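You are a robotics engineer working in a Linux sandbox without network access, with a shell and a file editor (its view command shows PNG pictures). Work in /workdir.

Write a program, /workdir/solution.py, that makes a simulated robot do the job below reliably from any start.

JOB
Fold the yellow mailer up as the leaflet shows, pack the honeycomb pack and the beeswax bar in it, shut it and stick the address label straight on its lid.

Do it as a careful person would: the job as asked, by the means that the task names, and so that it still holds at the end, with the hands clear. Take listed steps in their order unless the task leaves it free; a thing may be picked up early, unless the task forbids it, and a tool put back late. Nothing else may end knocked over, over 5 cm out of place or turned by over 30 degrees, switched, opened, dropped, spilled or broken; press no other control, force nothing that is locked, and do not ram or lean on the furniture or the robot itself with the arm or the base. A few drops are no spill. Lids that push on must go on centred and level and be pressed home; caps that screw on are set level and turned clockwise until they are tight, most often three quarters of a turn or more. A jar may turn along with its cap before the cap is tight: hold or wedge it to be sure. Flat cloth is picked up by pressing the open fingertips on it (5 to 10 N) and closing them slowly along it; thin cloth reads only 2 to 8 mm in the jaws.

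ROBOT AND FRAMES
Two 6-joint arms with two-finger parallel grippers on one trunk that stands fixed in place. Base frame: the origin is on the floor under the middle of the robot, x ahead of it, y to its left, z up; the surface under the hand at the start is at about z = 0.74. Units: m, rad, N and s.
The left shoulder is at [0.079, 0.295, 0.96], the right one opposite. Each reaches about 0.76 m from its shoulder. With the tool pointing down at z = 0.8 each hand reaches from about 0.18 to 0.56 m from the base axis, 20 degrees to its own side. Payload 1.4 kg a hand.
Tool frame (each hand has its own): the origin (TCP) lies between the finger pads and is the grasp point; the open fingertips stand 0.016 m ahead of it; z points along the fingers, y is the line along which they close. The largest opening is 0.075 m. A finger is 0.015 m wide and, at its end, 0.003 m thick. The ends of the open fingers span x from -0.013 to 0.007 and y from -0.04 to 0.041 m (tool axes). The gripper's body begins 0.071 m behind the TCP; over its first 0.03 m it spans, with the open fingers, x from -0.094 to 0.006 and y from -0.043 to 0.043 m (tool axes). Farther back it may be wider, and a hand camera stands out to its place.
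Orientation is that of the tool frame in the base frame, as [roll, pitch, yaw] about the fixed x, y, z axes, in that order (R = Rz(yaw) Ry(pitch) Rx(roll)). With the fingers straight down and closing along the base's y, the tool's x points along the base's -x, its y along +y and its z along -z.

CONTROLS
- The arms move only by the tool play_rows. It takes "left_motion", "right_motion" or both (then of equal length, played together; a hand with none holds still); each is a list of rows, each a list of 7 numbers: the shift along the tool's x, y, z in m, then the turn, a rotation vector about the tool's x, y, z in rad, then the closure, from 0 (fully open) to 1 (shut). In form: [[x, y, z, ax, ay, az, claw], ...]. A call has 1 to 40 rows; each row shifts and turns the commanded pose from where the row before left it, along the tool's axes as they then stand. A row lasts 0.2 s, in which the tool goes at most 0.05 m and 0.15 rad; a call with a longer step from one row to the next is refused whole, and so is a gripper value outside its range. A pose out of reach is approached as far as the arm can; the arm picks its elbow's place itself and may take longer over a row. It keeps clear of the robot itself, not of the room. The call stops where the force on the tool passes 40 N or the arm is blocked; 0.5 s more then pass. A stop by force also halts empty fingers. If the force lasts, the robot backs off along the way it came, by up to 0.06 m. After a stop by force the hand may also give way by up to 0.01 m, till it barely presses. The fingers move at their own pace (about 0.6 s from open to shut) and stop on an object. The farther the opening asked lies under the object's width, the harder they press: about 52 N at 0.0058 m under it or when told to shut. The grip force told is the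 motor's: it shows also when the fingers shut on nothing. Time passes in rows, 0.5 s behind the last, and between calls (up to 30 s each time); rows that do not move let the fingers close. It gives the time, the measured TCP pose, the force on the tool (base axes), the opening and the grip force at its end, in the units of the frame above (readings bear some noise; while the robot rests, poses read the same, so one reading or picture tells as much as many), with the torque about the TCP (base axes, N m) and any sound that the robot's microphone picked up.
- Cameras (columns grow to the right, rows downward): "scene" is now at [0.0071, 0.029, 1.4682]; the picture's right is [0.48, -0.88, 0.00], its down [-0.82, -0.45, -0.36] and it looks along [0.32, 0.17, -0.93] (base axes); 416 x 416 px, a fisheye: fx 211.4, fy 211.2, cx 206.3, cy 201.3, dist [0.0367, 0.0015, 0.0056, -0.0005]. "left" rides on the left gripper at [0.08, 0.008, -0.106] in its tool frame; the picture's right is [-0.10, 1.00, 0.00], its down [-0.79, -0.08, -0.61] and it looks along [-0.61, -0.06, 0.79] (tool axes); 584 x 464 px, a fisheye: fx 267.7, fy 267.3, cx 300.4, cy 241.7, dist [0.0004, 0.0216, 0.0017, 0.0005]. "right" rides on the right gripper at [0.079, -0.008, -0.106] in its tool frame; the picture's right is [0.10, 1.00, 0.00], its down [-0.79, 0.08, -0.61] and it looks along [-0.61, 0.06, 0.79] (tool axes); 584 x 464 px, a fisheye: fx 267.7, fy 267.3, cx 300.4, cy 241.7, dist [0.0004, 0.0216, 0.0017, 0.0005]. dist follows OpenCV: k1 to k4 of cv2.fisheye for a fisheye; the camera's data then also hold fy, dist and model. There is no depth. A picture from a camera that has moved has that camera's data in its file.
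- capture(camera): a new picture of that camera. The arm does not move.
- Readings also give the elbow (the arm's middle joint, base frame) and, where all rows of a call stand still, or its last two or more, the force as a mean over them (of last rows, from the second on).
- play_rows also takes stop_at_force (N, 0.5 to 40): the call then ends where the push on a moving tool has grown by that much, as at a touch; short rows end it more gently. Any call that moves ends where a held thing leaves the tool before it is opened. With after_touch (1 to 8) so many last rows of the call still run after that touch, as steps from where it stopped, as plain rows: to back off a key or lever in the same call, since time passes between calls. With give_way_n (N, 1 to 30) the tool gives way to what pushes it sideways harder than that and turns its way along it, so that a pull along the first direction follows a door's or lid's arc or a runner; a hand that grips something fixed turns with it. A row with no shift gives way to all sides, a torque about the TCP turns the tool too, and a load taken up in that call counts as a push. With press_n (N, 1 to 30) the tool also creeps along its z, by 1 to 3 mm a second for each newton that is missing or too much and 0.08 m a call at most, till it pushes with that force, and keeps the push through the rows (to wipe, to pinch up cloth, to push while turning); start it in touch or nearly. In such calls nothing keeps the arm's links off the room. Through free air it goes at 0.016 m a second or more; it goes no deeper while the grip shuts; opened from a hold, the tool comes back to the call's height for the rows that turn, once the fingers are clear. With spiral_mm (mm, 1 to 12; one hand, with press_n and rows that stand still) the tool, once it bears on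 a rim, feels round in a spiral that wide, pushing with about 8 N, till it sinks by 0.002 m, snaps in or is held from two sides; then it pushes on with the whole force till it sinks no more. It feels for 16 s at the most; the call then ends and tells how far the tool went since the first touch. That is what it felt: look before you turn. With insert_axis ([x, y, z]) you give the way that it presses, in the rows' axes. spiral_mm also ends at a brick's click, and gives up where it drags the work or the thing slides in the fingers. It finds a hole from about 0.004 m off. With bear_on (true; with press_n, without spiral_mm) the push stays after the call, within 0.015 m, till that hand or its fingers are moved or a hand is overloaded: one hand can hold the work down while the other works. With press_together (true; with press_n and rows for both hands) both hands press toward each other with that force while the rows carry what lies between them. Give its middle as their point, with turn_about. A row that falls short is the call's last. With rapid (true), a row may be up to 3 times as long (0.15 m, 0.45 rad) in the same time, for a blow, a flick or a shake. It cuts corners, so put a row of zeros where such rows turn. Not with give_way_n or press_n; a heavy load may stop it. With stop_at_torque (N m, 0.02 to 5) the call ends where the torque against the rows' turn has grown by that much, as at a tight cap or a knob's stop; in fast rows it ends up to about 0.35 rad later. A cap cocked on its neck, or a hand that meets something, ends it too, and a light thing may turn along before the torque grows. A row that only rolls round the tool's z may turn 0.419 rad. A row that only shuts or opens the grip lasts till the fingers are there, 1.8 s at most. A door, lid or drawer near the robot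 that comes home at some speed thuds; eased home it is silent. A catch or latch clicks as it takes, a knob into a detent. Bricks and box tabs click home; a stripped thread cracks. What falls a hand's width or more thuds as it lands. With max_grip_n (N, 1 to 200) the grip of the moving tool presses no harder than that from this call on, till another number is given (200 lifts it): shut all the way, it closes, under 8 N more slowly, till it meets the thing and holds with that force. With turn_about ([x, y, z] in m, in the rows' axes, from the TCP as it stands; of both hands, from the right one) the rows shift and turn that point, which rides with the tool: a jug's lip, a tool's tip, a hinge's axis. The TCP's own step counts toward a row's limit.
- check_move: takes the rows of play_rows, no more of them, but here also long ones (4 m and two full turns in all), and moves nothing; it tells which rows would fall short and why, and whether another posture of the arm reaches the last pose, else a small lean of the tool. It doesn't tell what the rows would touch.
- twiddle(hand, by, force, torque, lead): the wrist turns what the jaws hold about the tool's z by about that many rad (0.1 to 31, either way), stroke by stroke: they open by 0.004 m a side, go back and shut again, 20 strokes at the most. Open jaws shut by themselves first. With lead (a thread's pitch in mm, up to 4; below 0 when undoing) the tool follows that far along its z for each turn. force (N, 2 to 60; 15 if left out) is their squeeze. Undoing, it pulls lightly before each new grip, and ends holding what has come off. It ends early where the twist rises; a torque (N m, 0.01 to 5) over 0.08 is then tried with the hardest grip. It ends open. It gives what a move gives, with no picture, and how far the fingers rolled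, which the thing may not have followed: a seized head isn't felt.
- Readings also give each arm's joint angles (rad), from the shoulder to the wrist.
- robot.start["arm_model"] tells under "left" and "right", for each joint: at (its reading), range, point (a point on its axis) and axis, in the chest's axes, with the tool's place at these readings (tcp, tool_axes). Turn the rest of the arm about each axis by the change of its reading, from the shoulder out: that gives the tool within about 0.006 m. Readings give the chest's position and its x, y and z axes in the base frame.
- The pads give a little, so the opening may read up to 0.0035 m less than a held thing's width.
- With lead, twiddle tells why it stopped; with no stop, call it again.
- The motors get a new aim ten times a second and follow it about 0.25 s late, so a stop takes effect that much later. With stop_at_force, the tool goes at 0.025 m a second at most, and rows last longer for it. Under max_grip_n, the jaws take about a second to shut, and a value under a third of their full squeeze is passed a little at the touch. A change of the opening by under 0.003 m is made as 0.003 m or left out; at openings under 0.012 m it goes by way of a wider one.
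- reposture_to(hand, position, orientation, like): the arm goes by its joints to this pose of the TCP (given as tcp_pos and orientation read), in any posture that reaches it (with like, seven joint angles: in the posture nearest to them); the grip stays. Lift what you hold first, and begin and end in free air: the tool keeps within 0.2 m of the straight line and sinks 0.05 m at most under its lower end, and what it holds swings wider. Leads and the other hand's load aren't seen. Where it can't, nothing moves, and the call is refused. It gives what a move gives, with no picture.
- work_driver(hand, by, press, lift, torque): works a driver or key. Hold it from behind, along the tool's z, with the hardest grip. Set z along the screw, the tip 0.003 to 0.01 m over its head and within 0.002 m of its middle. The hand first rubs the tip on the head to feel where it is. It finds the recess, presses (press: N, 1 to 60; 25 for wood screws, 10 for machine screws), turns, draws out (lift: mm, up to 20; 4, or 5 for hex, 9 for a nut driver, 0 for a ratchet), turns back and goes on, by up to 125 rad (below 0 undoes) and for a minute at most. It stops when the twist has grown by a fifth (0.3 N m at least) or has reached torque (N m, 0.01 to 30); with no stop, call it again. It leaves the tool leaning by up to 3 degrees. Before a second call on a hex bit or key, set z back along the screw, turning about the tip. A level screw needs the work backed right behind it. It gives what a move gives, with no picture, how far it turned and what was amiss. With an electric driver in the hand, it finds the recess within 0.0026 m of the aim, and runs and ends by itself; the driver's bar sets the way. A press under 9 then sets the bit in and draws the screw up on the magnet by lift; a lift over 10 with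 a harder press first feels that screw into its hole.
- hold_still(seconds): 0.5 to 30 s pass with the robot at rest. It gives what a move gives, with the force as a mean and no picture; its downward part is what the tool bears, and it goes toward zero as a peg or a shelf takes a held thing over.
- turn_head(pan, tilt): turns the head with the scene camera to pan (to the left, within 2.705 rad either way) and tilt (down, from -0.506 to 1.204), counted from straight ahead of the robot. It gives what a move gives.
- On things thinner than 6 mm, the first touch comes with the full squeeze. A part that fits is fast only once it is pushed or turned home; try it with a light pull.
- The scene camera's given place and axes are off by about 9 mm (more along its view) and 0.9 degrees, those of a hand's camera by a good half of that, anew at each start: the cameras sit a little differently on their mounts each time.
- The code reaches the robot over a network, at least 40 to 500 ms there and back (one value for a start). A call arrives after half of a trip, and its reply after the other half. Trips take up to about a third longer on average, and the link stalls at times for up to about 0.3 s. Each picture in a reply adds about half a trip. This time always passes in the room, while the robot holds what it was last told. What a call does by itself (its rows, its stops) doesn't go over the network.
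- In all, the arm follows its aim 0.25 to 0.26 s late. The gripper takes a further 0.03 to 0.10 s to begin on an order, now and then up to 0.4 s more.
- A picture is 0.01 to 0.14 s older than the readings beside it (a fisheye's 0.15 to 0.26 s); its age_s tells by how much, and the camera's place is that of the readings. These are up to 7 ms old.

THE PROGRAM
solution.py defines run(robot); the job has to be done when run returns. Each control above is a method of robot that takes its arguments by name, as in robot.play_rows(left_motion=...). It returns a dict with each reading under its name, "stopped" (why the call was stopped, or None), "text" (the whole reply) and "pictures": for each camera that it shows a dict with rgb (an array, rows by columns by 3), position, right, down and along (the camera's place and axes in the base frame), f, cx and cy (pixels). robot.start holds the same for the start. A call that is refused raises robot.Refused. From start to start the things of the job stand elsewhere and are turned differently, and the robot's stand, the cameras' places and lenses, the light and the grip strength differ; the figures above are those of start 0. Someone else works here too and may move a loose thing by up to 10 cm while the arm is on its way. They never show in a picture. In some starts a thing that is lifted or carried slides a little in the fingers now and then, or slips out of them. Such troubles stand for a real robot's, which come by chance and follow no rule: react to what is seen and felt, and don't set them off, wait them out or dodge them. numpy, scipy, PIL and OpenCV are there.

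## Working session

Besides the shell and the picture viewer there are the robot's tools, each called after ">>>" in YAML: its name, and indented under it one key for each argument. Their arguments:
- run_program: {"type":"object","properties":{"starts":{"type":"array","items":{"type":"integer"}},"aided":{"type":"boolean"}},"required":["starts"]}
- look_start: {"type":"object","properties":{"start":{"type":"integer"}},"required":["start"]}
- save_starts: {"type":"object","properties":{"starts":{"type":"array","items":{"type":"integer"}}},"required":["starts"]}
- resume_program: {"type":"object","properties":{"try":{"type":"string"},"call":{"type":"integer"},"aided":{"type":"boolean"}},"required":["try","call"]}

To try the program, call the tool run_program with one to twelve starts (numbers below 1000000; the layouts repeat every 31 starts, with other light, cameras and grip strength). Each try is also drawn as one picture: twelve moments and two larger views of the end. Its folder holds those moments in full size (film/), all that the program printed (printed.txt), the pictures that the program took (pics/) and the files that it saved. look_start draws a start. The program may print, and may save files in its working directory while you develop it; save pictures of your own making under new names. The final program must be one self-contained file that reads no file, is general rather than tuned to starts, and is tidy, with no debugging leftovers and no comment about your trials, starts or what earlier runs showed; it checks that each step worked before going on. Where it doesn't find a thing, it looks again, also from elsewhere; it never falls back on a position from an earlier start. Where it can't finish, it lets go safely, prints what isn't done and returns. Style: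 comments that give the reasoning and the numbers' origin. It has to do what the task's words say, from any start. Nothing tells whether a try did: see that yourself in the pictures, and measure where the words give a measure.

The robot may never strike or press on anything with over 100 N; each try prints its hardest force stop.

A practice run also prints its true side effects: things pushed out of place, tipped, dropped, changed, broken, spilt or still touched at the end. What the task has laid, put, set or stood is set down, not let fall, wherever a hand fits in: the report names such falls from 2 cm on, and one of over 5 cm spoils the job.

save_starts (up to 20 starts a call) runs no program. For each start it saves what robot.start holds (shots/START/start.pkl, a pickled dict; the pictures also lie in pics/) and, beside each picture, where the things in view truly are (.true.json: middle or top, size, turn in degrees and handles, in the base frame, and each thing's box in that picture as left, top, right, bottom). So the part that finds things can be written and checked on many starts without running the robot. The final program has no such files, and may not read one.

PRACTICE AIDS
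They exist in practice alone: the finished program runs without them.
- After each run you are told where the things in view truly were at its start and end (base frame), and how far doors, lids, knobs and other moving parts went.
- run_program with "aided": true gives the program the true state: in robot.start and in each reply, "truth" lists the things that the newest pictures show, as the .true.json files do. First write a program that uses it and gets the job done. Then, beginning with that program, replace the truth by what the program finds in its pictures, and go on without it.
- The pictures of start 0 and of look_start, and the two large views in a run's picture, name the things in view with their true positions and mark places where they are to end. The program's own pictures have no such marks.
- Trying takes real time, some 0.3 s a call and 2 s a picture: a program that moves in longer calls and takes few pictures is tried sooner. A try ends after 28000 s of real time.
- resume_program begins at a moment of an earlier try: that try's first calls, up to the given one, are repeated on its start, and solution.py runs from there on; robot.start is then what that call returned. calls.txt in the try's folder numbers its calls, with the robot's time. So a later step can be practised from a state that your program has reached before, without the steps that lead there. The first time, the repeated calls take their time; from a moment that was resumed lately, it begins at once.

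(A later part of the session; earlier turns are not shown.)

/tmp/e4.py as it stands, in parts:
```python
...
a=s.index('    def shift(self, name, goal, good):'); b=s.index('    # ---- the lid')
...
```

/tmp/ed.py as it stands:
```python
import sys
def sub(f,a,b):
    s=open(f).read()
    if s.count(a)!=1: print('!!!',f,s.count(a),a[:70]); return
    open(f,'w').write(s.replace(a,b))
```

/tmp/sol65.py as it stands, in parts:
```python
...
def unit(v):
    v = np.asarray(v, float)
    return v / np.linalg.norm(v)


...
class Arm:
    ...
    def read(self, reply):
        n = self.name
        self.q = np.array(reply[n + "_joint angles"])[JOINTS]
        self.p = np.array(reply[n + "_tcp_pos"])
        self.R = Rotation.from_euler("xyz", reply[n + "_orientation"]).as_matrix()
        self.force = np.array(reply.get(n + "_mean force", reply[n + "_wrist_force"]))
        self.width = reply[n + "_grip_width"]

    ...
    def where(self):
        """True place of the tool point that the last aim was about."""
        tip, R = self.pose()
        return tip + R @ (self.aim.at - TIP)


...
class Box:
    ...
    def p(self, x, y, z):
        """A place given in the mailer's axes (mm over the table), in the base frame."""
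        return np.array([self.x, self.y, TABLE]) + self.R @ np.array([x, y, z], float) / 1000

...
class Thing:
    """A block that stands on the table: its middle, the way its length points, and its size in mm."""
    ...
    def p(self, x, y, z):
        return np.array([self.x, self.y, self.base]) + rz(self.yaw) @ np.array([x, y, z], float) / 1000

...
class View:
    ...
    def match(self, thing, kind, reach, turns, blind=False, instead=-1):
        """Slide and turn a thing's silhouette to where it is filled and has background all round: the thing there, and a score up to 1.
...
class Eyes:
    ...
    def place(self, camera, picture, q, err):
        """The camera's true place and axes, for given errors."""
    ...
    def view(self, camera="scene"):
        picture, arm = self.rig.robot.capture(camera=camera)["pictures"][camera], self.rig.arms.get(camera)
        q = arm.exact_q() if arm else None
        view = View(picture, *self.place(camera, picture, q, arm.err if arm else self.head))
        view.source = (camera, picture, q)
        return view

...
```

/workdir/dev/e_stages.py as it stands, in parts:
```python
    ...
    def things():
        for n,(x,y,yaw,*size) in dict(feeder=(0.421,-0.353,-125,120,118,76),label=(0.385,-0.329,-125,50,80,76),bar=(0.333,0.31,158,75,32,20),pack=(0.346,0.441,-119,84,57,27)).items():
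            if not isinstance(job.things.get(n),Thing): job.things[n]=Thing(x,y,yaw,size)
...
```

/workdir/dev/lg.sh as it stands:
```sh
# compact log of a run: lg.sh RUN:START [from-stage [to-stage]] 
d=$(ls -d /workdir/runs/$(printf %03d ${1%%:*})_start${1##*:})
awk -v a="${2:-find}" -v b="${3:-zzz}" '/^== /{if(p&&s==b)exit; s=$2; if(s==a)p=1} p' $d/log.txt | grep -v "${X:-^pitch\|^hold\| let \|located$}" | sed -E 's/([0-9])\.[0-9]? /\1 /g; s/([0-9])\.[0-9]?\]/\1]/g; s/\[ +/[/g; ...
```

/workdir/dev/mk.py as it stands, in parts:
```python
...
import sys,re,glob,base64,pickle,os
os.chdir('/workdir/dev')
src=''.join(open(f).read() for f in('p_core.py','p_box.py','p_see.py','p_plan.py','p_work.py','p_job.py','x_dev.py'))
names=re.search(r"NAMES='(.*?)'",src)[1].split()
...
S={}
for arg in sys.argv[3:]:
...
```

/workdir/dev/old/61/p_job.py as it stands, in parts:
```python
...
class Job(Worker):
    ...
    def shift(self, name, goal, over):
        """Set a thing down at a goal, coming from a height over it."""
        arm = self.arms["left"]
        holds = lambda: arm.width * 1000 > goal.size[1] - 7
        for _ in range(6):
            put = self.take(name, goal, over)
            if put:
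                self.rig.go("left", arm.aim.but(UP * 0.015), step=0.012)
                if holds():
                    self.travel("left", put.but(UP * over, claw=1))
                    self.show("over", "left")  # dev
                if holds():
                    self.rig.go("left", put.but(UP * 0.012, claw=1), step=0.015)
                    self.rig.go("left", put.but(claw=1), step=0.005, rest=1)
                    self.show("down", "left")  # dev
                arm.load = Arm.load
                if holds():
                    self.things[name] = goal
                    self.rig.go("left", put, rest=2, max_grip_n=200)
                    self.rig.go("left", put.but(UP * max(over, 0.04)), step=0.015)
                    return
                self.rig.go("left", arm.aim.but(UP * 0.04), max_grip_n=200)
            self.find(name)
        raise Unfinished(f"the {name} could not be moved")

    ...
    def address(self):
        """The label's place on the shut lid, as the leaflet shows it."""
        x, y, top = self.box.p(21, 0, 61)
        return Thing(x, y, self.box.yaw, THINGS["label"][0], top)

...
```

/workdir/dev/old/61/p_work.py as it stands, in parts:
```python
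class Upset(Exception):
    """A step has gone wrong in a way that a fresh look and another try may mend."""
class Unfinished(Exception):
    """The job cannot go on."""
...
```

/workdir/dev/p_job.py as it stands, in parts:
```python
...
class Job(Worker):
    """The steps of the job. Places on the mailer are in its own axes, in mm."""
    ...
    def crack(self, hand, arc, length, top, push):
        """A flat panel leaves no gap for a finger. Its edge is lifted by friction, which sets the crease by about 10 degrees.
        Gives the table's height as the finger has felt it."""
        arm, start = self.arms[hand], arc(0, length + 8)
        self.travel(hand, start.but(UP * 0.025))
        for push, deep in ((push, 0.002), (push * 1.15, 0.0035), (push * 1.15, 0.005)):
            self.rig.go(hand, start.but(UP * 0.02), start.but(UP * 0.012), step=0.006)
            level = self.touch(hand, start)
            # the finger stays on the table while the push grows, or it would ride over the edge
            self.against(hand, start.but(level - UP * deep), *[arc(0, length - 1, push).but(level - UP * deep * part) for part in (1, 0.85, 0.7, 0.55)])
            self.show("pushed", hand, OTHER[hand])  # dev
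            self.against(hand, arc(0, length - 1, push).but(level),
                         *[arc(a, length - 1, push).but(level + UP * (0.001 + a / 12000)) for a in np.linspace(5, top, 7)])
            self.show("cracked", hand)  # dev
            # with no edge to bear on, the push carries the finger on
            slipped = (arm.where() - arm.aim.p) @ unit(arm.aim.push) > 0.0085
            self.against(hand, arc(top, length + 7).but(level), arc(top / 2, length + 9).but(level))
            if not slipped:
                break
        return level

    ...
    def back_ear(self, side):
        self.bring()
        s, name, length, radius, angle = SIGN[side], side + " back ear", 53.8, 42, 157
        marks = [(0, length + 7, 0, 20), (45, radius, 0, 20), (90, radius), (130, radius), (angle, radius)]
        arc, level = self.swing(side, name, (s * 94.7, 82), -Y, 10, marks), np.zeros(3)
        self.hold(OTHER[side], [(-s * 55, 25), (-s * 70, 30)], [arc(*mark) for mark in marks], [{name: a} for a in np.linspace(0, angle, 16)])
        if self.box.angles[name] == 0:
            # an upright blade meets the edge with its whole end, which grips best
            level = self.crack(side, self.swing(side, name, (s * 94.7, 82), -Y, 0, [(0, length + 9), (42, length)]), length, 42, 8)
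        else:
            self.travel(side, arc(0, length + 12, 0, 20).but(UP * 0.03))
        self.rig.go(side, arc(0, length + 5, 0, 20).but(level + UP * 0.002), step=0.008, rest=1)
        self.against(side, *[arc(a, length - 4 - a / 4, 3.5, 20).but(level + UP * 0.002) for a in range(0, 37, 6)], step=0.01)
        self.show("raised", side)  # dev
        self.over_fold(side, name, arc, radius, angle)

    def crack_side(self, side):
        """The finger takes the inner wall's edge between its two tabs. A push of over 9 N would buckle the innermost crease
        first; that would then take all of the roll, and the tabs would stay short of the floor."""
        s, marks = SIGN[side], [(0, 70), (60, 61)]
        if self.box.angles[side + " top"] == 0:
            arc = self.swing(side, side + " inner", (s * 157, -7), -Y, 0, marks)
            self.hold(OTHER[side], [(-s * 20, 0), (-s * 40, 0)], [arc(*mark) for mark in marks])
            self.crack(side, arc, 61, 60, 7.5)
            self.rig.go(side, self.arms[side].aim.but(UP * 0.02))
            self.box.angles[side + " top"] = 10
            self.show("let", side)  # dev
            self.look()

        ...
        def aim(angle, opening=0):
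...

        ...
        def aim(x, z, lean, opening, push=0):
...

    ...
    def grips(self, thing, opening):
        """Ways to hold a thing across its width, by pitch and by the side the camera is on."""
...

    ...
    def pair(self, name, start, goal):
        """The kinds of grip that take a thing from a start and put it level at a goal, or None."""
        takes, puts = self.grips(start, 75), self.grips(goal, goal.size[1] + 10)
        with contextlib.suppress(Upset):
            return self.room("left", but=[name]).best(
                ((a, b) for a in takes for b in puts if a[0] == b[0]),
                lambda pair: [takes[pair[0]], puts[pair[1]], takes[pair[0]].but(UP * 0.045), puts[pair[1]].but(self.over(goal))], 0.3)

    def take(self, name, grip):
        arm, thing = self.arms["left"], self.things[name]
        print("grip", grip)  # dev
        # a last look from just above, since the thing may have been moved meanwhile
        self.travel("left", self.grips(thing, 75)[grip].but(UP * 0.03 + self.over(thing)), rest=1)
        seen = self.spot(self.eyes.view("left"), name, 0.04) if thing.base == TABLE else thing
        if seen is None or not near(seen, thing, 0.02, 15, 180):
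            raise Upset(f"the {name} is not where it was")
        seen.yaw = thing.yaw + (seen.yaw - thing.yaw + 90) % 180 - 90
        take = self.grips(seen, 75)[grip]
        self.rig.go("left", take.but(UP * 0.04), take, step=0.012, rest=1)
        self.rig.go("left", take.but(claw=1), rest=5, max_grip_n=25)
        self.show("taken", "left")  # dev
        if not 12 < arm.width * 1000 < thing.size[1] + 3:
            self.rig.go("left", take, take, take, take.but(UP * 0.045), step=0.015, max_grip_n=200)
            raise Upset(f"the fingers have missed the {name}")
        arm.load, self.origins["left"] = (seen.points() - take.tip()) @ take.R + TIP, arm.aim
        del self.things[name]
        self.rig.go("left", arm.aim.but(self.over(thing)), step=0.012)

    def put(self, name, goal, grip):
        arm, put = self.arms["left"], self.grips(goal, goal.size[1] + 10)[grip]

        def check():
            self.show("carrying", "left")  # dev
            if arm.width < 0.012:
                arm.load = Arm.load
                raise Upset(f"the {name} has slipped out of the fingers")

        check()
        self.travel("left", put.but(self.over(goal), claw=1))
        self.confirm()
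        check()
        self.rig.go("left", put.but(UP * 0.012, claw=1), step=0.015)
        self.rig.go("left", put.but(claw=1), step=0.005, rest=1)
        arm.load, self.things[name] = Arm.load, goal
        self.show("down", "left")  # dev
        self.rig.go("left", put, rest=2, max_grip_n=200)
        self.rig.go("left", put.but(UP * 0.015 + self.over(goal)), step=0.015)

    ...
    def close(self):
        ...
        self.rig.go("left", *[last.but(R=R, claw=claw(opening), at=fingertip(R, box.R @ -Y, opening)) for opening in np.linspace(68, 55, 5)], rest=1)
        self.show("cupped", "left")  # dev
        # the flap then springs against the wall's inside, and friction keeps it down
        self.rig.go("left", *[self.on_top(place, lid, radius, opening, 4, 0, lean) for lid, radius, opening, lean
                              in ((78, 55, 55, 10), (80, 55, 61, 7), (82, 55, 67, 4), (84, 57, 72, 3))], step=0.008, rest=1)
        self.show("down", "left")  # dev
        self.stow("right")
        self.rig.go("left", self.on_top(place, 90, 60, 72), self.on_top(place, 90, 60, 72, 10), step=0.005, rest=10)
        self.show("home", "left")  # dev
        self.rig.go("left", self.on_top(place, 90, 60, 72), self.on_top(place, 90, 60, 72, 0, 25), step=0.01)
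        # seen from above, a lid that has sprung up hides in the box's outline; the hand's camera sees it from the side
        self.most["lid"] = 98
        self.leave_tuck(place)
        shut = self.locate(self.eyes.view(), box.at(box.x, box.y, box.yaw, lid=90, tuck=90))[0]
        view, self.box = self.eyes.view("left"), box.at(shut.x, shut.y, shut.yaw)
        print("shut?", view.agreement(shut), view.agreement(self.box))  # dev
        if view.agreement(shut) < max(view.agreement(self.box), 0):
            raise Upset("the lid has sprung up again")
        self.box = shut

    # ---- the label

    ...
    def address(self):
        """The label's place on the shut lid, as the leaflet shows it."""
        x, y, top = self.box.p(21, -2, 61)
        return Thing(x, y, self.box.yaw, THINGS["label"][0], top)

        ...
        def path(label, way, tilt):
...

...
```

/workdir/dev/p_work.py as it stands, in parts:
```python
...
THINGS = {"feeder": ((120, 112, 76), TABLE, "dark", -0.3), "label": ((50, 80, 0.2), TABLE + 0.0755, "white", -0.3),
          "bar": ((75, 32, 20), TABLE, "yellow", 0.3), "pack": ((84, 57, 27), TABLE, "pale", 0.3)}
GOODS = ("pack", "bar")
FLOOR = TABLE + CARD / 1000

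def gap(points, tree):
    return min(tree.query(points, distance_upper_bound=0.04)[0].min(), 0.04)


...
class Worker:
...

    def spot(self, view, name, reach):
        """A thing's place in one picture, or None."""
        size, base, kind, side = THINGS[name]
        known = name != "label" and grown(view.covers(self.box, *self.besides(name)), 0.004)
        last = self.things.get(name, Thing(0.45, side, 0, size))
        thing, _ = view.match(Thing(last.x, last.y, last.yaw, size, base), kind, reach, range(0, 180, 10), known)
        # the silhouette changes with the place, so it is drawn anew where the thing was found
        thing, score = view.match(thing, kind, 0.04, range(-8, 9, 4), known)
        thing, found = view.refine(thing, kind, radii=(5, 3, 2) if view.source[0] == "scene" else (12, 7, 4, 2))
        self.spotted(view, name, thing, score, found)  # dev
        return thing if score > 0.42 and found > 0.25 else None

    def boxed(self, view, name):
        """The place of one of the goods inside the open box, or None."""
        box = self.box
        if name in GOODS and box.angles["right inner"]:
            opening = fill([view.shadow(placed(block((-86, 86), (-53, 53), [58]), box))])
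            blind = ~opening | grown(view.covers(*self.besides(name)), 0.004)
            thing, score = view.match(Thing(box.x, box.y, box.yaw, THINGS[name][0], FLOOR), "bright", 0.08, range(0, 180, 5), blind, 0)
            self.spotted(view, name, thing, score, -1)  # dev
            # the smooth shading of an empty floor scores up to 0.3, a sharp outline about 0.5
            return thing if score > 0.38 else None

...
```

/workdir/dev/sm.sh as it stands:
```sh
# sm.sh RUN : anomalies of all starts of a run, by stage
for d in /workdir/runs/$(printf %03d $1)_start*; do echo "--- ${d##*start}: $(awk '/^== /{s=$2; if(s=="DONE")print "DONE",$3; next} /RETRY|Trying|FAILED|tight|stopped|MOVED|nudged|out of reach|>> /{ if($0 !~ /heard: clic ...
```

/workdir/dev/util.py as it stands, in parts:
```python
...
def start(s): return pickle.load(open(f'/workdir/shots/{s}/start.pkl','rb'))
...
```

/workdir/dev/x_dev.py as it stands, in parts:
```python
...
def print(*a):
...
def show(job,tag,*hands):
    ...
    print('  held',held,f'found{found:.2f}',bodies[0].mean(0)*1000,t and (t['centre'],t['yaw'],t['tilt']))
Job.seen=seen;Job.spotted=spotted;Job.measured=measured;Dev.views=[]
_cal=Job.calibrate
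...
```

```bash
cd /workdir/runs; for s in 16 32 23 2 9 500 11; do echo "-- $s"; awk '/^== /{s=$2} (s=="lr"||s=="rr") && /cracked|pushed/' 066_start$s/log.txt | sed -E 's/ +/ /g; s/\[ /[/g; s/w0.0 g[0-9]+//g' | awk '{ if($2=="pushed"){sub(/ [lr]:\[[^]]*\] lag\[[^]]*\] F\[[^]]*\] *( M.*)?$/,""); p=$0} else print p, "||", $0}' | cut -c1-210; done
```

```text
-- 16
170 pushed l:[-214.2 -7.7 0.7] lag[2.8 -0.7 1. ] F[-9.2 -1.8 -0.7] w30.7 g4 || 171 cracked l:[-189.3 -7. 56.4] lag[-1.1 -0. -3. ] F[-4.9 -0.5 -0.2] w30.3 g1 Lo=5 Lt=34 Li=17
228 pushed r:[215.8 -5.8 0.7] lag[-1.2 1.2 1.4] F[10.4 -4.4 1. ] w30.7 g5 || 229 cracked r:[176.5 -4.5 56.9] lag[-11.7 2.5 -2.1] F[1.6 -3. -1. ]
262 pushed r:[216. -5.3 1.7] lag[-1. 1.7 2.6] F[9.1 0.5 -0.3] w30.7 g4 || 263 cracked r:[176.8 -3.9 56.8] lag[-11.4 3.1 -2. ] F[1. -1.5 -1.9]
296 pushed r:[190.1 -0.8 6.8] lag[-26.9 6.2 7.7] F[-0.1 0.7 -0.6] || 297 cracked r:[177.5 -4.2 58.2] lag[-10.7 2.8 -0.6] F[1.7 -2.1 -0.7]
331 pushed r:[215.8 -4.3 2.8] lag[-1.2 2.7 3.8] F[10.3 -2.4 -0.1] w30.7 g4 || 332 cracked r:[176.9 -2.9 58.4] lag[-11.2 4.1 -0.3] F[1.5 -1.2 -1.2]
-- 32
174 pushed l:[-215.4 -8.1 -0. ] lag[1.6 -1.1 1. ] F[-9.8 -3. 1. ] w31.0 g5 || 175 cracked l:[-189.3 -7.5 54.5] lag[-1.1 -0.5 -4.2] F[-3.4 0.4 0.2] w30.4 g1 Lo=3 Lt=38 Li=17
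226 pushed r:[190.8 -0.9 7.9] lag[-26.2 6.1 7.5] F[-0.2 0.4 1.5] || 227 cracked r:[177.1 -5.6 57.6] lag[-11.1 1.4 -2.6] F[2.1 -2.5 -1.1]
259 pushed r:[213.4 -7.9 3.8] lag[-3.6 -0.9 3.6] F[9.7 -3.7 0. ] w30.7 g3 || 260 cracked r:[179.2 -5.1 58.2] lag[-8.9 1.9 -1.7] F[-0.3 2.4 -0.4]
292 pushed r:[213.2 -7.7 4.2] lag[-3.8 -0.7 4.1] F[9.3 -3.4 0. ] w30.7 g3 || 293 cracked r:[179.9 -5.5 58.5] lag[-8.2 1.5 -1.3] F[0.2 1.2 -1.2]
325 pushed r:[192. -0.3 8.9] lag[-25. 6.7 8.9] F[0.5 -0.6 0.8] || 326 cracked r:[179.6 -5.2 58.7] lag[-8.5 1.8 -1. ] F[0.5 -0.9 -2.2]
-- 23
158 pushed l:[-212.8 -5.8 -0.1] lag[4.2 1.2 0.1] F[-9.4 -3.4 4. ] w30.8 g4 || 159 cracked l:[-190.9 -5.4 52.9] lag[-2.8 1.6 -6.6] F[-3.2 3.3 0.4] w30.4 g1 Lo=4 Lt=34 Li=16
208 pushed r:[215.3 -8.7 1.5] lag[-1.7 -1.7 1.4] F[10.2 -2.9 -0.1] w30.8 g4 || 209 cracked r:[176.8 -6.4 57. ] lag[-11.4 0.6 -2.9] F[-0.9 1.2 -1.5]
240 pushed r:[215.4 -8.8 1.8] lag[-1.6 -1.8 1.4] F[10.4 -3.5 0.3] w30.8 g4 || 241 cracked r:[175.7 -7. 57.7] lag[-12.4 -0. -2.4] F[0.3 1.3 -2.2]
272 pushed r:[215.9 -9.8 1.9] lag[-1.1 -2.8 1.8] F[10.3 -1.7 0.4] w30.8 g5 || 273 cracked r:[175.3 -8.8 57.1] lag[-12.8 -1.8 -2.7] F[0.9 0.5 -1.7]
278 pushed r:[215.2 -10.2 1. ] lag[-1.8 -3.2 1.6] F[11.9 -2.5 -0.6] w31.0 g5 || 279 cracked r:[185.8 -9.8 56.3] lag[-2.3 -2.8 -3.6] F[2.7 -0.6 0.3] w30.4 g1 Ro=6 Rt=39 Ri=16
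-- 2
191 pushed l:[-214.8 -5.5 -0.7] lag[2.2 1.5 1.4] F[-8.8 3.7 1.4] w30.8 g4 || 192 cracked l:[-177.8 -1.1 54.5] lag[10.4 5.9 -3.1] F[-0.2 1. -1.8]
240 pushed l:[-214.2 -6.1 -0.8] lag[2.8 0.9 0.9] F[-9.9 -1.2 2.3] w30.8 g4 || 241 cracked l:[-176.6 -1.6 53. ] lag[11.5 5.4 -4.9] F[-0.6 0.1 -0.5]
246 pushed l:[-213.5 -6.5 -1.7] lag[3.5 0.5 1.1] F[-11.3 3.8 4.6] w30.8 g5 || 247 cracked l:[-186.9 -5.8 51.8] lag[1.3 1.2 -5.9] F[-4. 0.8 0.6] w30.3 g2 Lt=36 Li=25
284 pushed r:[215.2 -4.5 1.9] lag[-1.8 2.5 0.8] F[10. -2.5 0.9] w30.8 g4 || 285 cracked r:[188.8 -4.4 55.8] lag[0.7 2.6 -5. ] F[4. 0. -0.8] w30.3 g2 Ro=2 Rt=41 Ri=17
-- 9
161 pushed l:[-215.6 -6. 0.9] lag[1.4 1. 1.2] F[-10.5 -3.6 -0.5] w30.8 g5 || 162 cracked l:[-188.7 -5.6 55.1] lag[-0.6 1.4 -4.2] F[-3.2 -0.9 0. ] Lo=2 Lt=38 Li=18
219 pushed r:[216.2 -6.5 0.8] lag[-0.8 0.5 0.5] F[10.4 2.3 2. ] w30.8 g4 || 220 cracked r:[177.4 -5.6 55.9] lag[-10.7 1.4 -4.1] F[-0.1 0.4 -1.7]
224 pushed r:[215.7 -7.7 0.3] lag[-1.3 -0.7 0.8] F[11.1 -1.9 0.9] w30.8 g5 || 225 cracked r:[186.4 -7.6 55.8] lag[-1.7 -0.6 -4.2] F[3.5 0.3 -0.6] Rt=40 Ri=22
-- 500
160 pushed l:[-213.9 -7. 1.2] lag[3.1 -0. 1.7] F[-10.3 -3.1 1.6] w30.7 g4 || 161 cracked l:[-176.9 -2. 54.9] lag[11.2 5. -4.3] F[0.2 -0.9 -2.2]
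166 pushed l:[-213.5 -7.2 0.6] lag[3.5 -0.2 1.2] F[-10.9 -3.5 -0.7] w30.9 g4 || 167 cracked l:[-188.1 -6.7 55.8] lag[0. 0.3 -4.1] F[-3.4 -1.2 -0.9] w30.3 g2 Lo=4 Lt=39 Li=16
223 pushed r:[215.4 -6.5 0.2] lag[-1.6 0.5 0.3] F[10.5 -1.2 3.2] w30.9 g4 || 224 cracked r:[187.4 -6.4 55. ] lag[-0.7 0.6 -4.6] F[4. -1.5 0.7] w30.3 g2 Rt=41 Ri=19
-- 11
180 pushed l:[-213.8 -8.2 1.9] lag[3.2 -1.2 1.1] F[-8.4 -0.3 -0.9] w30.7 g4 || 181 cracked l:[-189.4 -8. 54.9] lag[-1.3 -1. -5.6] F[-4.6 -2.5 1.4] w30.2 g2 Lo=3 Lt=37 Li=16
237 pushed r:[218. -7.6 1.1] lag[1. -0.6 0.1] F[10.6 2.8 3.2] w30.8 g5 || 238 cracked r:[188. -7.1 55.2] lag[-0.1 -0.1 -5.5] F[3.6 1.5 -0.1] M(1,-1,0) Ro=5 Rt=35 Ri=24
```

```bash
cd /workdir/dev; W=190 ./lg.sh 66:11 pack | grep -v "lead\|touch l\|press l\|more l" | head -90
```

```text
== pack 872 346 1168
267 pinched l:[-95 -21 35] lag[-0 -1 1] F[-1 -1 1] w8 g57 M(-1,-2,-0) front=89
268 carried l:[-88 -16 36] lag[6 3 2] F[2 2 2] w8 g57 M(9,3,-0) tilt2
 look (419,62,-90) err(1.2,2.8,-0.1) found0.84 moved(8,4,-0) Rt90/81 Ri90/98
 look (419,62,-90) err(1.5,2.9,-0.2) found0.83 moved(-1,-3,0) Rt90/81 Ri90/98
grip (40, 1)
 spot left pack (569,262,105) score0.90 found0.68 err(3.4,-5.3,0.3)
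274 taken l:[-203 144 7] lag[-0 -0 0] F[0 -2 0] w56 g23 M(-1,-3,0) Li=95
275 carrying l:[-204 143 19] lag[-0 -2 -2] F[-0 0 -2] w56 g23 M(-1,-3,0)
tight travel left 0.21 0.9
276 carrying l:[28 0 80] lag[-0 -4 -0] F[0 -0 0] w56 g22 M(-1,-3,0)
278 down l:[27 0 8] lag[-1 -3 -1] F[0 -0 0] w56 g22 M(-1,-3,0)
 look (419,62,-90) err(2.1,2.6,-0.1) found0.85 moved(-1,-3,0) Rt90/81 Ri90/98
 spot scene pack (419,32,-1) score0.55 found-1.00 err(1.9,-0.6,0.9)
 spot scene pack (419,32,-1) score0.55 found-1.00 err(1.9,-0.6,0.9)
 look (419,62,-90) err(2.1,2.5,-0.1) found0.85 moved(-2,-3,0) Rt90/81 Ri90/98
 spot scene pack (419,32,-1) score0.55 found-1.00 err(1.8,-0.6,0.9)
grip (40, -1)
 spot left bar (428,292,-1) score0.86 found0.85 err(1.1,1.2,0.2)
284 taken l:[-233 3 6] lag[-0 -0 -0] F[0 0 0] w30 g23 M(-2,-3,0)
285 carrying l:[-234 3 20] lag[-1 -1 -1] F[0 0 -3] w30 g22 M(-2,-3,0)
 >> stopped in row 7 (left hand): the held thing left the tool; the commanded pose is now the measured one
stopped: stopped in row 7 (left hand): the held thing left the tool; the commanded pose is now the measured one []
Trying again: a thing has slipped out of the fingers
 look (419,61,-90) err(1.3,2.5,-0.1) found0.85 moved(-1,-3,0) Rt90/81 Ri90/98
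 spot scene pack (419,32,-1) score0.56 found-1.00 err(1.8,-0.8,0.9)
 spot scene bar (454,27,-91) score0.27 found-1.00 err(68.4,-196.5,89.9)
 spot scene bar (392,225,0) score0.62 found1.00 err(6.4,1.0,0.5)
tight left 0.76
grip (40, -1)
 spot left bar (412,217,-2) score0.61 found0.42 err(27.1,-6.7,-1.2)
Trying again: the bar is not where it was
 look (419,61,-90) err(1.2,2.6,-0.2) found0.86 moved(-1,-3,0) Rt90/81 Ri90/98
 spot scene pack (419,32,-1) score0.55 found-1.00 err(1.9,-0.7,0.8)
 spot scene bar (454,27,-91) score0.27 found-1.00 err(68.5,-196.4,89.8)
 spot scene bar (393,226,5) score0.63 found0.86 err(7.4,2.1,5.9)
tight left 0.64
grip (40, -1)
 spot left bar (412,220,179) score0.61 found0.35 err(27.3,-3.6,-0.6)
Trying again: the bar is not where it was
 look (419,61,-90) err(1.4,2.7,-0.1) found0.86 moved(-1,-3,0) Rt90/81 Ri90/98
 spot scene pack (419,32,-1) score0.56 found-1.00 err(1.9,-0.9,0.9)
 spot scene bar (454,27,-91) score0.27 found-1.00 err(68.5,-196.6,89.9)
 spot scene bar (394,225,1) score0.63 found0.86 err(9.0,1.0,1.6)
grip (40, -1)
 spot left bar (412,218,-1) score0.61 found0.38 err(27.2,-6.2,-0.8)
297 taken l:[-157 -11 7] lag[-0 -0 0] F[-0 -0 0] w19 g21 M(2,-2,1)
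298 carrying l:[-157 -11 21] lag[-0 -1 -0] F[0 3 -3] w19 g21 M(2,-2,1)
299 carrying l:[-39 1 84] lag[0 -2 3] F[-2 -3 -0] w19 g21 M(2,-2,1)
301 down l:[-40 2 11] lag[-0 -1 1] F[-0 0 3] w19 g23 M(2,-3,1)
 MOVED bar [0.4003, 0.102, 0.774] -1 -> [0.3993, 0.101, 0.758] -2 93
 look (418,58,-90) err(1.4,3.2,0.2) found0.86 moved(2,-4,1) Rt90/81 Ri90/98
 spot scene pack (421,29,-4) score0.56 found-1.00 err(3.9,-0.9,-3.8)
 spot scene bar (408,97,1) score0.36 found-1.00 err(9.0,-4.3,3.2)
 spot scene bar (738,87,-1) score0.44 found0.00 err(338.9,-13.9,1.9)
 spot scene bar (408,97,1) score0.36 found-1.00 err(9.0,-4.3,3.2)
 spot scene bar (738,87,-1) score0.45 found0.00 err(338.9,-13.9,1.9)
 spot scene bar (408,99,6) score0.36 found-1.00 err(9.0,-1.8,8.2)
 spot scene bar (736,87,-1) score0.39 found0.00 err(336.4,-13.9,1.9)
 spot scene bar (408,97,1) score0.34 found-1.00 err(9.0,-4.3,3.2)
 spot scene bar (736,85,3) score0.43 found0.00 err(336.4,-16.4,5.9)
 spot scene bar (411,97,6) score0.40 found-1.00 err(11.5,-4.3,8.2)
 spot scene bar (408,97,1) score0.36 found-1.00 err(9.0,-4.3,3.2)
 spot scene bar (738,87,180) score0.45 found0.00 err(339.0,-14.3,2.2)
 spot scene bar (408,97,1) score0.35 found-1.00 err(9.0,-4.3,3.2)
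 spot scene bar (738,87,2) score0.44 found0.00 err(339.0,-14.3,4.2)
 spot scene bar (408,97,6) score0.38 found-1.00 err(9.0,-4.3,8.2)
 spot scene bar (736,87,180) score0.40 found0.00 err(336.5,-14.3,2.2)
 spot scene bar (408,97,1) score0.33 found-1.00 err(9.0,-4.3,3.2)
 spot scene bar (736,84,2) score0.42 found0.00 err(336.5,-16.8,4.2)
 spot scene bar (408,97,-4) score0.39 found-1.00 err(9.0,-4.3,-1.8)
322 done M(-1,-3,-0)
== wings 1059 428 1394
325 pinched l:[-48 57 165] lag[-0 -1 0] F[-0 -0 1] w2 g57 M(-1,-3,-0)
328 wing r:[55 55 136] lag[1 0 0] F[1 -0 2] w10 g1 M(-2,-0,0) Rw=166
330 wing r:[138 56 134] lag[-0 1 -1] F[-1 4 -1] M(-2,0,0) Rw=97
 states [5 0 -33 -43 -46]
 look (421,59,-90) err(0.6,2.5,0.3) found0.84 moved(-2,-0,-0) Rt90/81 Ri90/98
337 pinched r:[46 59 165] lag[-1 0 0] F[1 -3 0] w2 g57 M(-0,-2,0)
340 wing l:[-57 54 136] lag[-3 -0 0] F[-1 0 1] w10 g2 Lw=165
342 wing l:[-140 54 135] lag[-1 -0 -0] F[1 -4 -0] Lw=96
 states [5 0 -27 -33 -32]
 look (423,59,-90) err(1.0,3.0,-0.6) found0.82 moved(-1,-1,-0) Rt90/81 Ri90/98
346 done M(-1,-3,1)
== tuck 1154 456 1532
349 touch r:[92 5 59] lag[-1 0 7] F[3 -1 10] w0 g40 M(-1,-3,1)
350 press r:[95 3 54] lag[1 -1 -2] F[0 -1 17] w0 g40 M(-1,-3,1) Rt=94 Ri=86
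353 pinched l:[-44 57 204] lag[0 -1 -0] F[0 -0 -0] w2 g57 M(-1,-3,1)
354 tuck 78 l:[-45 27 181] lag[-0 -1 0] F[-1 -1 4] w2 g57 M(-1,-3,1) tuck=78
 look (423,59,-90) err(1.0,3.0,-0.4) found0.91 moved(-1,-3,1)
```

```bash
cd /workdir/dev; W=200 ./lg.sh 66:11 close | grep -v "touch l\|press l\|more l" | head -70
```

```text
== close 1205 474 1620
364 touch r:[93 5 58] lag[-1 0 6] F[3 -1 9] w0 g41 M(-1,-3,1)
365 press r:[96 3 53] lag[1 -2 -2] F[2 1 22] w0 g40 M(-1,-3,0)
close (-5, 25)
368 lead (26, 85) 0 felt 86 l:[-7 -27 149] lag[-2 1 -0] F[1 2 5] r:[96 3 54] lag[1 -1 -2] F[1 0 21] w0 g40 M(-1,-3,0) back=91 lid=25 tuck=88
369 lead (27, 92) -1 felt 91 l:[-7 -27 144] lag[-2 1 0] F[-1 -2 5] r:[96 3 54] lag[1 -1 -2] F[1 0 22] w0 g40 M(-1,-3,0) tuck=92
370 lead (28, 99) -1 felt 97 l:[-8 -26 139] lag[-3 1 1] F[-1 -1 4] r:[96 3 54] lag[1 -1 -2] F[1 0 20] w0 g40 M(-1,-3,0) lid=27 tuck=99
371 lead (29, 105) -1 felt 104 l:[-9 -26 132] lag[-4 0 -1] F[0 2 4] r:[96 3 54] lag[1 -1 -2] F[1 0 21] w0 g40 M(-1,-3,0) lid=30 tuck=108
379 soft l:[-7 -29 71] lag[-2 -0 -0] F[-2 1 3] w0 g44 M(-1,-3,0) lid=81 tuck=61
384 lead (49.199999999999996, 68) 0 felt 68 l:[-5 -61 119] lag[-0 1 2] F[-1 -0 0] r:[95 3 54] lag[1 -1 -2] F[1 0 20] w0 g40 M(-1,-3,0) lid=50
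385 lead (50, 80) -1 felt 79 l:[-6 -59 110] lag[-1 1 1] F[-0 -3 0] r:[95 3 54] lag[1 -1 -2] F[2 0 20] w0 g40 M(-1,-3,0) lid=53 tuck=74
386 lead (51, 92) -1 felt 89 l:[-7 -55 103] lag[-2 0 2] F[-0 -5 1] r:[95 3 54] lag[1 -1 -2] F[1 0 20] w0 g40 M(-1,-3,0) lid=55 tuck=86
387 lead (52, 105) -1 felt 103 l:[-7 -48 96] lag[-2 0 1] F[-0 -6 3] w71 g2 r:[95 3 54] lag[1 -1 -2] F[1 0 19] w0 g40 M(-1,-2,0) lid=57 tuck=102
388 lead (53, 113) -0 felt 110 l:[-7 -44 90] lag[-2 -1 -0] F[-2 -9 2] r:[95 3 54] lag[1 -1 -2] F[1 0 22] w0 g40 M(-1,-2,0) lid=60 tuck=110
389 lead (55, 117) 0 felt 113 l:[-7 -43 86] lag[-2 -2 -0] F[-2 -8 2] w72 g1 r:[95 3 54] lag[1 -1 -2] F[2 1 20] w0 g41 M(-1,-2,0) lid=62 tuck=114
390 lead (60, 118) 2 felt 117 l:[-7 -43 79] lag[-2 -1 1] F[-0 -4 4] w72 g2 r:[95 3 54] lag[1 -1 -2] F[2 0 21] w0 g40 M(-1,-2,-0) lid=66 tuck=118
391 lead (65, 119) 2 felt 118 l:[-8 -43 69] lag[-3 -1 0] F[-1 -7 1] w72 g2 r:[95 3 54] lag[1 -1 -2] F[2 0 21] w0 g40 M(-1,-2,-0) lid=72 tuck=120
392 lead (69, 119) 2 felt 118 l:[-8 -44 62] lag[-3 -1 1] F[-0 -5 3] w72 g2 r:[95 3 54] lag[1 -1 -2] F[2 0 21] w0 g40 M(-1,-1,-0) lid=75
393 cupped l:[-7 -37 63] lag[-2 5 2] F[-1 -1 3] w56 g7 M(-1,1,-1) tuck=124
394 down l:[-5 8 69] lag[-0 6 3] F[-0 -1 4] w72 g1 M(-2,-1,-1) tuck=101
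397 home l:[-6 7 66] lag[-1 8 5] F[-3 -2 20] M(-2,-1,-1)
shut? 333.677 158.34167
 look (425,60,-90) err(1.6,3.1,-0.5) found0.88 moved(-2,-3,1) lid90/76 tuck90/100
400 done M(-2,-3,0)
== turn 1302 517 1758
403 turned l:[-101 -3 20] lag[0 -3 0] F[-1 2 -2] w0 g42 r:[98 1 22] lag[-3 1 2] F[2 -6 1] w0 g40 M(-2,-4,0)
 look (410,68,-50) err(1.9,2.5,-0.5) found0.81 moved(-1,-5,0) lid90/76 tuck90/100
406 done M(-2,-3,0)
== label 1333 525 1792
 look (410,68,-50) err(2.0,2.3,-0.4) found0.82 moved(-2,-3,0) lid90/76 tuck90/100
 spot scene feeder (518,-452,111) score0.70 found0.92 err(3.4,0.2,0.8)
 spot scene label (475,-467,110) score0.86 found1.00 err(-0.1,0.1,-0.1)
peel -1 45
 spot right label (481,-469,291) score0.87 found1.00 err(5.8,-1.5,0.3)
411 shut r:[447 -314 87] lag[-0 -2 -2] F[1 -1 -0] M(-2,-2,0)
412 peeled r:[446 -323 163] lag[1 -1 -2] F[-0 0 -2] M(-2,-2,0)
 held [0 60 0 5] found0.60 [431 53 853] ([0.4286, 0.0562, 0.853], -48.5, 45)
415 laid r:[21 -15 80] lag[0 5 9] F[-0 2 1] M(-2,-2,0)
420 back r:[21 -46 91] lag[0 11 15] F[-0 4 0] M(-2,-7,-1)
 look (456,-175,-46) err(2.5,2.1,-0.2) found0.95 moved(213,-124,3) lid90/75 tuck90/101
 spot scene label (470,-187,-33) score0.83 found0.84 err(-2.0,0.0,13.0)
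FAILED Unfinished('the label does not lie straight in its place')
```

```bash
cd /workdir/dev; W=200 ./lg.sh 66:23 label | grep -v "touch l\|more l" | head -40
```

```text
== label 1197 519 1648
 look (387,73,-49) err(1.5,0.7,-0.3) found0.85 moved(-2,-1,0)
 spot scene feeder (417,-354,54) score0.61 found1.00 err(1.3,1.7,-0.7)
 spot scene label (379,-327,55) score0.89 found1.00 err(-1.6,4.3,0.1)
peel 1 45
 spot right label (380,-332,235) score0.94 found0.98 err(-0.4,-1.1,0.4)
414 shut r:[273 -281 90] lag[-4 -3 0] F[-1 -0 0] w0 g51
415 peeled r:[264 -281 165] lag[-4 -1 -0] F[0 0 -2] w0 g50
 held [0 71 0 4] found0.69 [407 67 850] ([0.406, 0.0696, 0.85], -49.4, 44)
418 laid r:[15 -35 73] lag[-5 -2 2] F[-0 0 1] w0 g50
422 press l:[21 23 55] lag[0 1 -2] F[-0 0 11] M(-1,-1,0)
424 back r:[15 -72 74] lag[-5 -3 -0] F[0 1 -1] M(-1,-1,0)
429 press l:[22 9 55] lag[1 1 -2] F[1 1 10]
433 press l:[22 -3 54] lag[1 1 -2] F[0 1 10]
437 press l:[22 -16 53] lag[1 0 -1] F[-0 -0 10]
441 press l:[22 -27 53] lag[1 0 -1] F[2 0 10]
445 press l:[22 -37 53] lag[1 -0 -1] F[1 0 11]
449 press l:[22 31 55] lag[1 -1 -2] F[2 1 9]
 look (389,71,-48) err(2.2,0.4,-0.4) found0.85 moved(1,-1,1)
 spot scene label (381,52,-50) score0.89 found1.00 err(-11.8,-3.3,-0.1)
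FAILED Unfinished('the label does not lie straight in its place')
```

```bash
cd /workdir/dev; cat > t_crack2.py <<'E'
import glob,re,numpy as np,sys,collections
N=lambda s:[float(x) for x in re.findall(r'-?\d+\.?\d*',s)]
T=collections.defaultdict(list)
for d in sorted(glob.glob('/workdir/runs/0'+sys.argv[1]+'_start*')):
    st=None;k=0
    for l in open(d+'/log.txt'):
        if l.startswith('== '): st=l.split()[1];k=0
        if ' press ' in l: k=0
        m=re.search(r'cracked (\w):\[(.*?)\] lag\[(.*?)\] F\[(.*?)\](.*)',l)
        if m:
            s=1 if m[1]=='r' else -1;ok=bool(re.search(r'[LR](t|be)=[1-9]\d',m[5]))
            T[('ear' if 'be' in st else 'side',k,ok)].append((round(-s*N(m[3])[0]),round(s*N(m[4])[0])));k+=1
for k in sorted(T): a=np.array(T[k]);print(k,len(a),'inward lag',a[:,0].min(),a[:,0].max(),sorted(a[:,0].tolist())[-4:],'F',a[:,1].min(),a[:,1].max())
E
python3 t_crack2.py '6[45]'; echo; python3 t_crack2.py 66; grep -h " home " ../runs/06[456]_start*/log.txt | sed -E 's/ +/ /g; s/\[ /[/g' | awk '{print $5,$8,$11}' | tr '\n' ';'; echo; cat > t_label.py <<'E'
import glob,re,pickle,zlib,sys,numpy as np
for d in sorted(glob.glob('/workdir/runs/0'+sys.argv[1]+'_start*')):
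    L=open(d+'/log.txt').read()
    if '== label' not in L: continue
    L=L[L.index('== label'):];lk=re.findall(r'look \((-?\d+),(-?\d+),(-?\d+)\)',L);sp=re.findall(r'spot scene label \((-?\d+),(-?\d+),(-?\d+)\).*err\((.*?),(.*?),(.*?)\)',L)
    h=re.findall(r'held (\[.*?\])',L);la=re.findall(r'laid .*?lag(\[.*?\])',L)
    if not la: continue
    b=np.array(lk[-1],float);s=np.array(sp[-1],float);t=s[:3]-s[3:];z=complex(*(t[:2]-b[:2]))*np.exp(-1j*np.radians(b[2]))
    print(d[-12:],f'{z.real-21:.0f} {z.imag:.0f} {(t[2]-b[2]+90)%180-90:.0f}',h[-1],la[-1],re.findall(r'peel (.*)',L)[-1])
E
python3 t_label.py '6[56]'
```

```text
('ear', 0, False) 6 inward lag 15 21 [19, 19, 20, 21] F -1 2
('ear', 0, True) 42 inward lag 0 18 [5, 5, 17, 18] F 1 8
('ear', 1, True) 8 inward lag 3 18 [15, 16, 18, 18] F 0 6
('ear', 2, True) 5 inward lag 17 22 [20, 20, 20, 22] F 0 3
('side', 0, False) 14 inward lag 11 17 [16, 16, 16, 17] F -1 6
('side', 0, True) 36 inward lag -4 3 [0, 0, 2, 3] F 3 8
('side', 1, False) 2 inward lag 16 20 [16, 20] F -2 1
('side', 1, True) 12 inward lag -1 10 [2, 3, 3, 10] F 2 9
('side', 2, True) 3 inward lag 1 10 [1, 4, 10] F 2 6

('ear', 0, False) 4 inward lag 17 20 [17, 19, 20, 20] F -2 4
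('ear', 0, True) 20 inward lag -1 17 [6, 6, 6, 17] F 0 7
('ear', 1, True) 5 inward lag 16 20 [18, 18, 20, 20] F -1 4
('ear', 2, True) 5 inward lag 20 23 [22, 22, 22, 23] F 1 5
('side', 0, False) 24 inward lag 8 14 [12, 13, 13, 14] F -1 4
('side', 0, True) 17 inward lag -3 2 [0, 0, 1, 2] F 1 7
('side', 1, False) 1 inward lag 12 12 [12] F 0 0
('side', 1, True) 5 inward lag 0 2 [1, 1, 2, 2] F 3 4
('side', 2, False) 1 inward lag 11 11 [11] F 1 1
55.6] -5. 0.2;57.8] -2.8] 3.6];57.5] -3.1] 4.8];60. -1.6 3.;57. -2.4 -0.1;59.4] -1.2] 3.8];55.1] -5.5] 4.5];57. -2.1 0.2;55. -3.3 2.9;56.2] -4.4] 4.3];54.9] -5.7] 4.4];58.6] -2. 1.3;57. -3.4 2.6;55.1] -5.5] 4.8];56.6] -4. 2.1;64.5] 3.9] 15.8];58.3] -2.3] 4.3];59.5] -1.1] 4.1];55.6] -5. 1.2;56.1] -4.5] 3.9];56.4] -4.2] 4.4];66.5] 5.9] 20.6];55.6] -5. 2.;58. 0.9 0.1;55.2] -5.4] 4.6];55.6] -5. 2.3;55.5] -5.1] 5.3];58.9] -1.7] 3.9];57.6] -3. 0.1;57.4] -3.2] 4.6];
065_start101 3 -2 0 [ 0.  54.   0.   4.4] [ 0.1 -1.6 -0.9] 1 65
/065_start15 6 -3 -1 [ 0.  65.1  0.   5. ] [1.1 0.9 2.3] 1 55
/065_start23 -1 -7 -2 [ 0.  70.6  0.   4.6] [-1.2 -0.7  2. ] 1 45
/065_start32 4 0 2 [ 0.  63.6  0.   5.1] [2.6 2.8 2.1] -1 65
/065_start33 1 -1 -0 [ 0.  65.9  0.   3.7] [-3.3  1.6  0. ] 1 45
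/065_start35 -0 -2 -1 [ 0.  61.4  0.   5.1] [-0.  -0.2 -0.7] -1 45
/065_start40 4 -3 -0 [ 0.  65.1  0.   4.1] [1.4 0.9 0.8] -1 45
/065_start47 -2 -2 -0 [ 0.  66.4  0.   4.7] [-1.4 -0.4  1.6] 1 45
/065_start53 0 -3 0 [ 0.  66.6  0.   5.2] [ 1.3 -0.2  4.2] 1 45
/065_start58 -2 -1 0 [ 0.  69.9  0.   3.7] [-1.4 -0.3  1.2] 1 55
/065_start61 6 -1 -1 [ 0.  63.5  0.   4.1] [-1.3  2.   0.4] 1 45
s/066_start1 1 -5 -2 [ 0.  64.9  0.   4.5] [-2.8 -2.8  1.4] 1 60
/066_start11 -1 3 0 [ 0.  60.3  0.   5.5] [0.3 5.7 9.9] -1 45
s/066_start2 5 -2 -2 [ 0.  63.7  0.   4.4] [1.2 1.7 0.2] 1 45
/066_start22 4 -0 -0 [ 0.  59.8  0.   3.7] [0.5 1.1 3.6] 1 60
/066_start23 -7 -8 -2 [ 0.  71.5  0.   4.4] [-5.5 -2.8  2.4] 1 45
/066_start42 1 -4 1 [ 0.  63.3  0.   4.9] [ 0.6  0.3 -1.7] -1 45
066_start500 3 -1 0 [ 0.  60.1  0.   4.3] [-0.4  2.4  0.8] -1 45
/066_start53 4 -2 -0 [ 0.  64.1  0.   4.6] [1.2 0.2 3.1] 1 45
066_start777 -2 -5 0 [ 0.  68.   0.   5.2] [-0.  -1.7  4.2] 1 45
s/066_start9 1 -3 -1 [ 0.  60.5  0.   4.7] [-2.  -0.3 -0.5] -1 45
```

```bash
cd /workdir/dev; mkdir -p old/66; cp p_*.py x_dev.py old/66/; cat > /tmp/e4.py <<'E'
import sys; sys.path.insert(0,'/tmp')
from ed import sub
J='p_job.py';W='p_work.py'
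sub(J,'for push, deep in ((push, 0.002), (push * 1.15, 0.0035), (push * 1.15, 0.005)):','for deep in (0.0035, 0.005, 0.0065):')
sub(J,'''            # with no edge to bear on, the push carries the finger on
            slipped = (arm.where() - arm.aim.p) @ unit(arm.aim.push) > 0.0085
''','''            # with no edge to bear on, the push carries the finger on sideways, by 2.5 mm or more for each newton
            level_push = arm.aim.push * [1, 1, 0]
            slipped = (arm.where() - arm.aim.p) @ level_push > 0.0014 * level_push @ level_push
''')
sub(J,'length, 42, 8)','length, 42, 9)')
sub(J,'self.crack(side, arc, 61, 60, 7.5)','self.crack(side, arc, 61, 60, 8.6)')
sub(J,'x, y, top = self.box.p(21, -2, 61)','x, y, top = self.box.p(21, 0, 61)')
sub(J,'''        self.show("home", "left")  # dev
''','''        self.show("home", "left")  # dev
        # a lid that is home gives way under the finger, which then feels 5 N at most; one that sits on something does not
        blocked = self.arms["left"].force[2] > 12
''')
sub(J,'''            raise Upset("the lid has sprung up again")
''','''            raise Upset("the lid has sprung up again")
        if blocked:
            raise Unfinished("something under the lid keeps it from shutting")
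''')
# goods on their side
sub(W,'''def gap(points, tree):''','''def lies(name):
    """The sizes that a thing may show, each with a bonus to its score: one of the goods that has fallen may lie on its side."""
    length, width, height = THINGS[name][0]
    return [((length, width, height), 0.06)] + [((length, height, width), 0)] * (name in GOODS)


def gap(points, tree):''')
sub(W,'''        last = self.things.get(name, Thing(0.45, side, 0, size))
        thing, _ = view.match(Thing(last.x, last.y, last.yaw, size, base), kind, reach, range(0, 180, 10), known)
        # the silhouette changes with the place, so it is drawn anew where the thing was found
        thing, score = view.match(thing, kind, 0.04, range(-8, 9, 4), known)
''','''        last = self.things.get(name, Thing(0.45, side, 0, size, base))
        rough, _ = view.match(Thing(last.x, last.y, last.yaw, last.size, base if name in GOODS else last.base), kind, reach, range(0, 180, 10), known)
        # the silhouette changes with the place, so it is drawn anew where the thing was found
        thing, score = self.likeliest(name, rough, lambda thing: view.match(thing, kind, 0.04, range(-8, 9, 4), known))
''')
sub(W,'''    def spot(self, view, name, reach):''','''    def likeliest(self, name, rough, match):
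        """The best match, and its score, of a thing at a rough place. One of the goods that has fallen may lie on its side,
        but that has to show clearly."""
        length, width, height = THINGS[name][0]
        flat = match(Thing(rough.x, rough.y, rough.yaw, (length, width, height), rough.base))
        tipped = match(Thing(rough.x, rough.y, rough.yaw, (length, height, width), rough.base)) if name in GOODS else flat
        self.likelies(name, flat, tipped)  # dev
        return tipped if tipped[1] > flat[1] + 0.06 else flat

    def spot(self, view, name, reach):''')
s=open(W).read();a=s.index('def lies(name)');b=s.index('def gap(');open(W,'w').write(s[:a]+s[b:])
sub(W,'''            thing, score = view.match(Thing(box.x, box.y, box.yaw, THINGS[name][0], FLOOR), "bright", 0.08, range(0, 180, 5), blind, 0)
''','''            thing, score = self.likeliest(name, Thing(box.x, box.y, box.yaw, None, FLOOR),
                                          lambda thing: view.match(thing, "bright", 0.08, range(0, 180, 5), blind, 0))
''')
sub(J,'self.grips(start, 75), self.grips(goal, goal.size[1] + 10)','self.grips(start, 75), self.grips(goal, start.size[1] + 10)')
sub(J,'''        arm, put = self.arms["left"], self.grips(goal, goal.size[1] + 10)[grip]
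''','''        arm = self.arms["left"]
        put = self.grips(goal, min(arm.width * 1000 + 11, 75))[grip]
''')
sub(J,'if not 12 < arm.width * 1000 < thing.size[1] + 3:','if not 12 < arm.width * 1000 < THINGS[name][0][1] + 3:')
sub('x_dev.py','Job.seen=seen;','''Job.likelies=lambda job,name,a,b:name in GOODS and b[1]>a[1]-0.05 and b[1]>0.33 and print(f'  lies {name} {a[1]:.2f} {b[1]:.2f}')
Job.seen=seen;''')
E
python3 /tmp/e4.py; python3 mk.py find label; cat t_in3.py; sed -n 1,12p dry.py
```

```text
from stubs import *
import glob,os,cv2
S=loadsol();np.set_printoptions(precision=1,suppress=True)
S.BL=float(sys.argv[1])
for d in sorted(glob.glob('/workdir/runs/06[34]_start*')):
    if not os.path.exists(d+'/state_rw.pkl'): continue
    V=[v for v in pickle.load(open(d+'/views.pkl','rb')) if v['tag']=='pack'];o=[]
    class J(S.Worker):
        def __init__(s): pass
        def spotted(s,view,name,t,score,f): l=s.true.local(t.p(0,0,0));o.append(f'{name[0]}{score:.2f}({l[0]:.0f},{l[1]:.0f},{(t.yaw-s.true.yaw)%180:.0f})')
    for v,what in ((V[0],'empty'),(V[-2],'bar'),(V[-1],'both')):
        j=J();j.true=S.Box(*v['true']);j.box=S.Box(*v['belief']);view=S.View(v['lens'],v['p'],v['R']);j.things={};o.append('|'+what)
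        j.box=j.locate(view,j.box)[0]
        if what=='empty': j.boxed(view,'pack');j.boxed(view,'bar')
        if what=='bar': j.boxed(view,'pack');j.boxed(view,'bar')
        if what=='both': j.things['pack']=j.boxed(view,'pack');j.boxed(view,'bar')
    print(d[14:],*o)
"""kinematic stand-in for the robot: checks reach, row limits and clearances"""
import sys,os,pickle,importlib.util,numpy as np
from scipy.spatial.transform import Rotation as Rot
os.makedirs('/tmp/dry',exist_ok=True);os.chdir('/tmp/dry')
def loadsol(path='/workdir/solution.py'):
    sp=importlib.util.spec_from_file_location('sol',path);m=importlib.util.module_from_spec(sp);sp.loader.exec_module(m);return m
class Fake:
    dry=1
    class Refused(Exception): pass
    def __init__(s,S,start):
        s.S=S;s.start=start;s.r=dict(start,text='');s.t=0;s.n=0
        s.a={h:S.Arm(h,start) for h in('left','right')};s.w={h:0.075 for h in s.a};s.real={h:a.q for h,a in s.a.items()}
```

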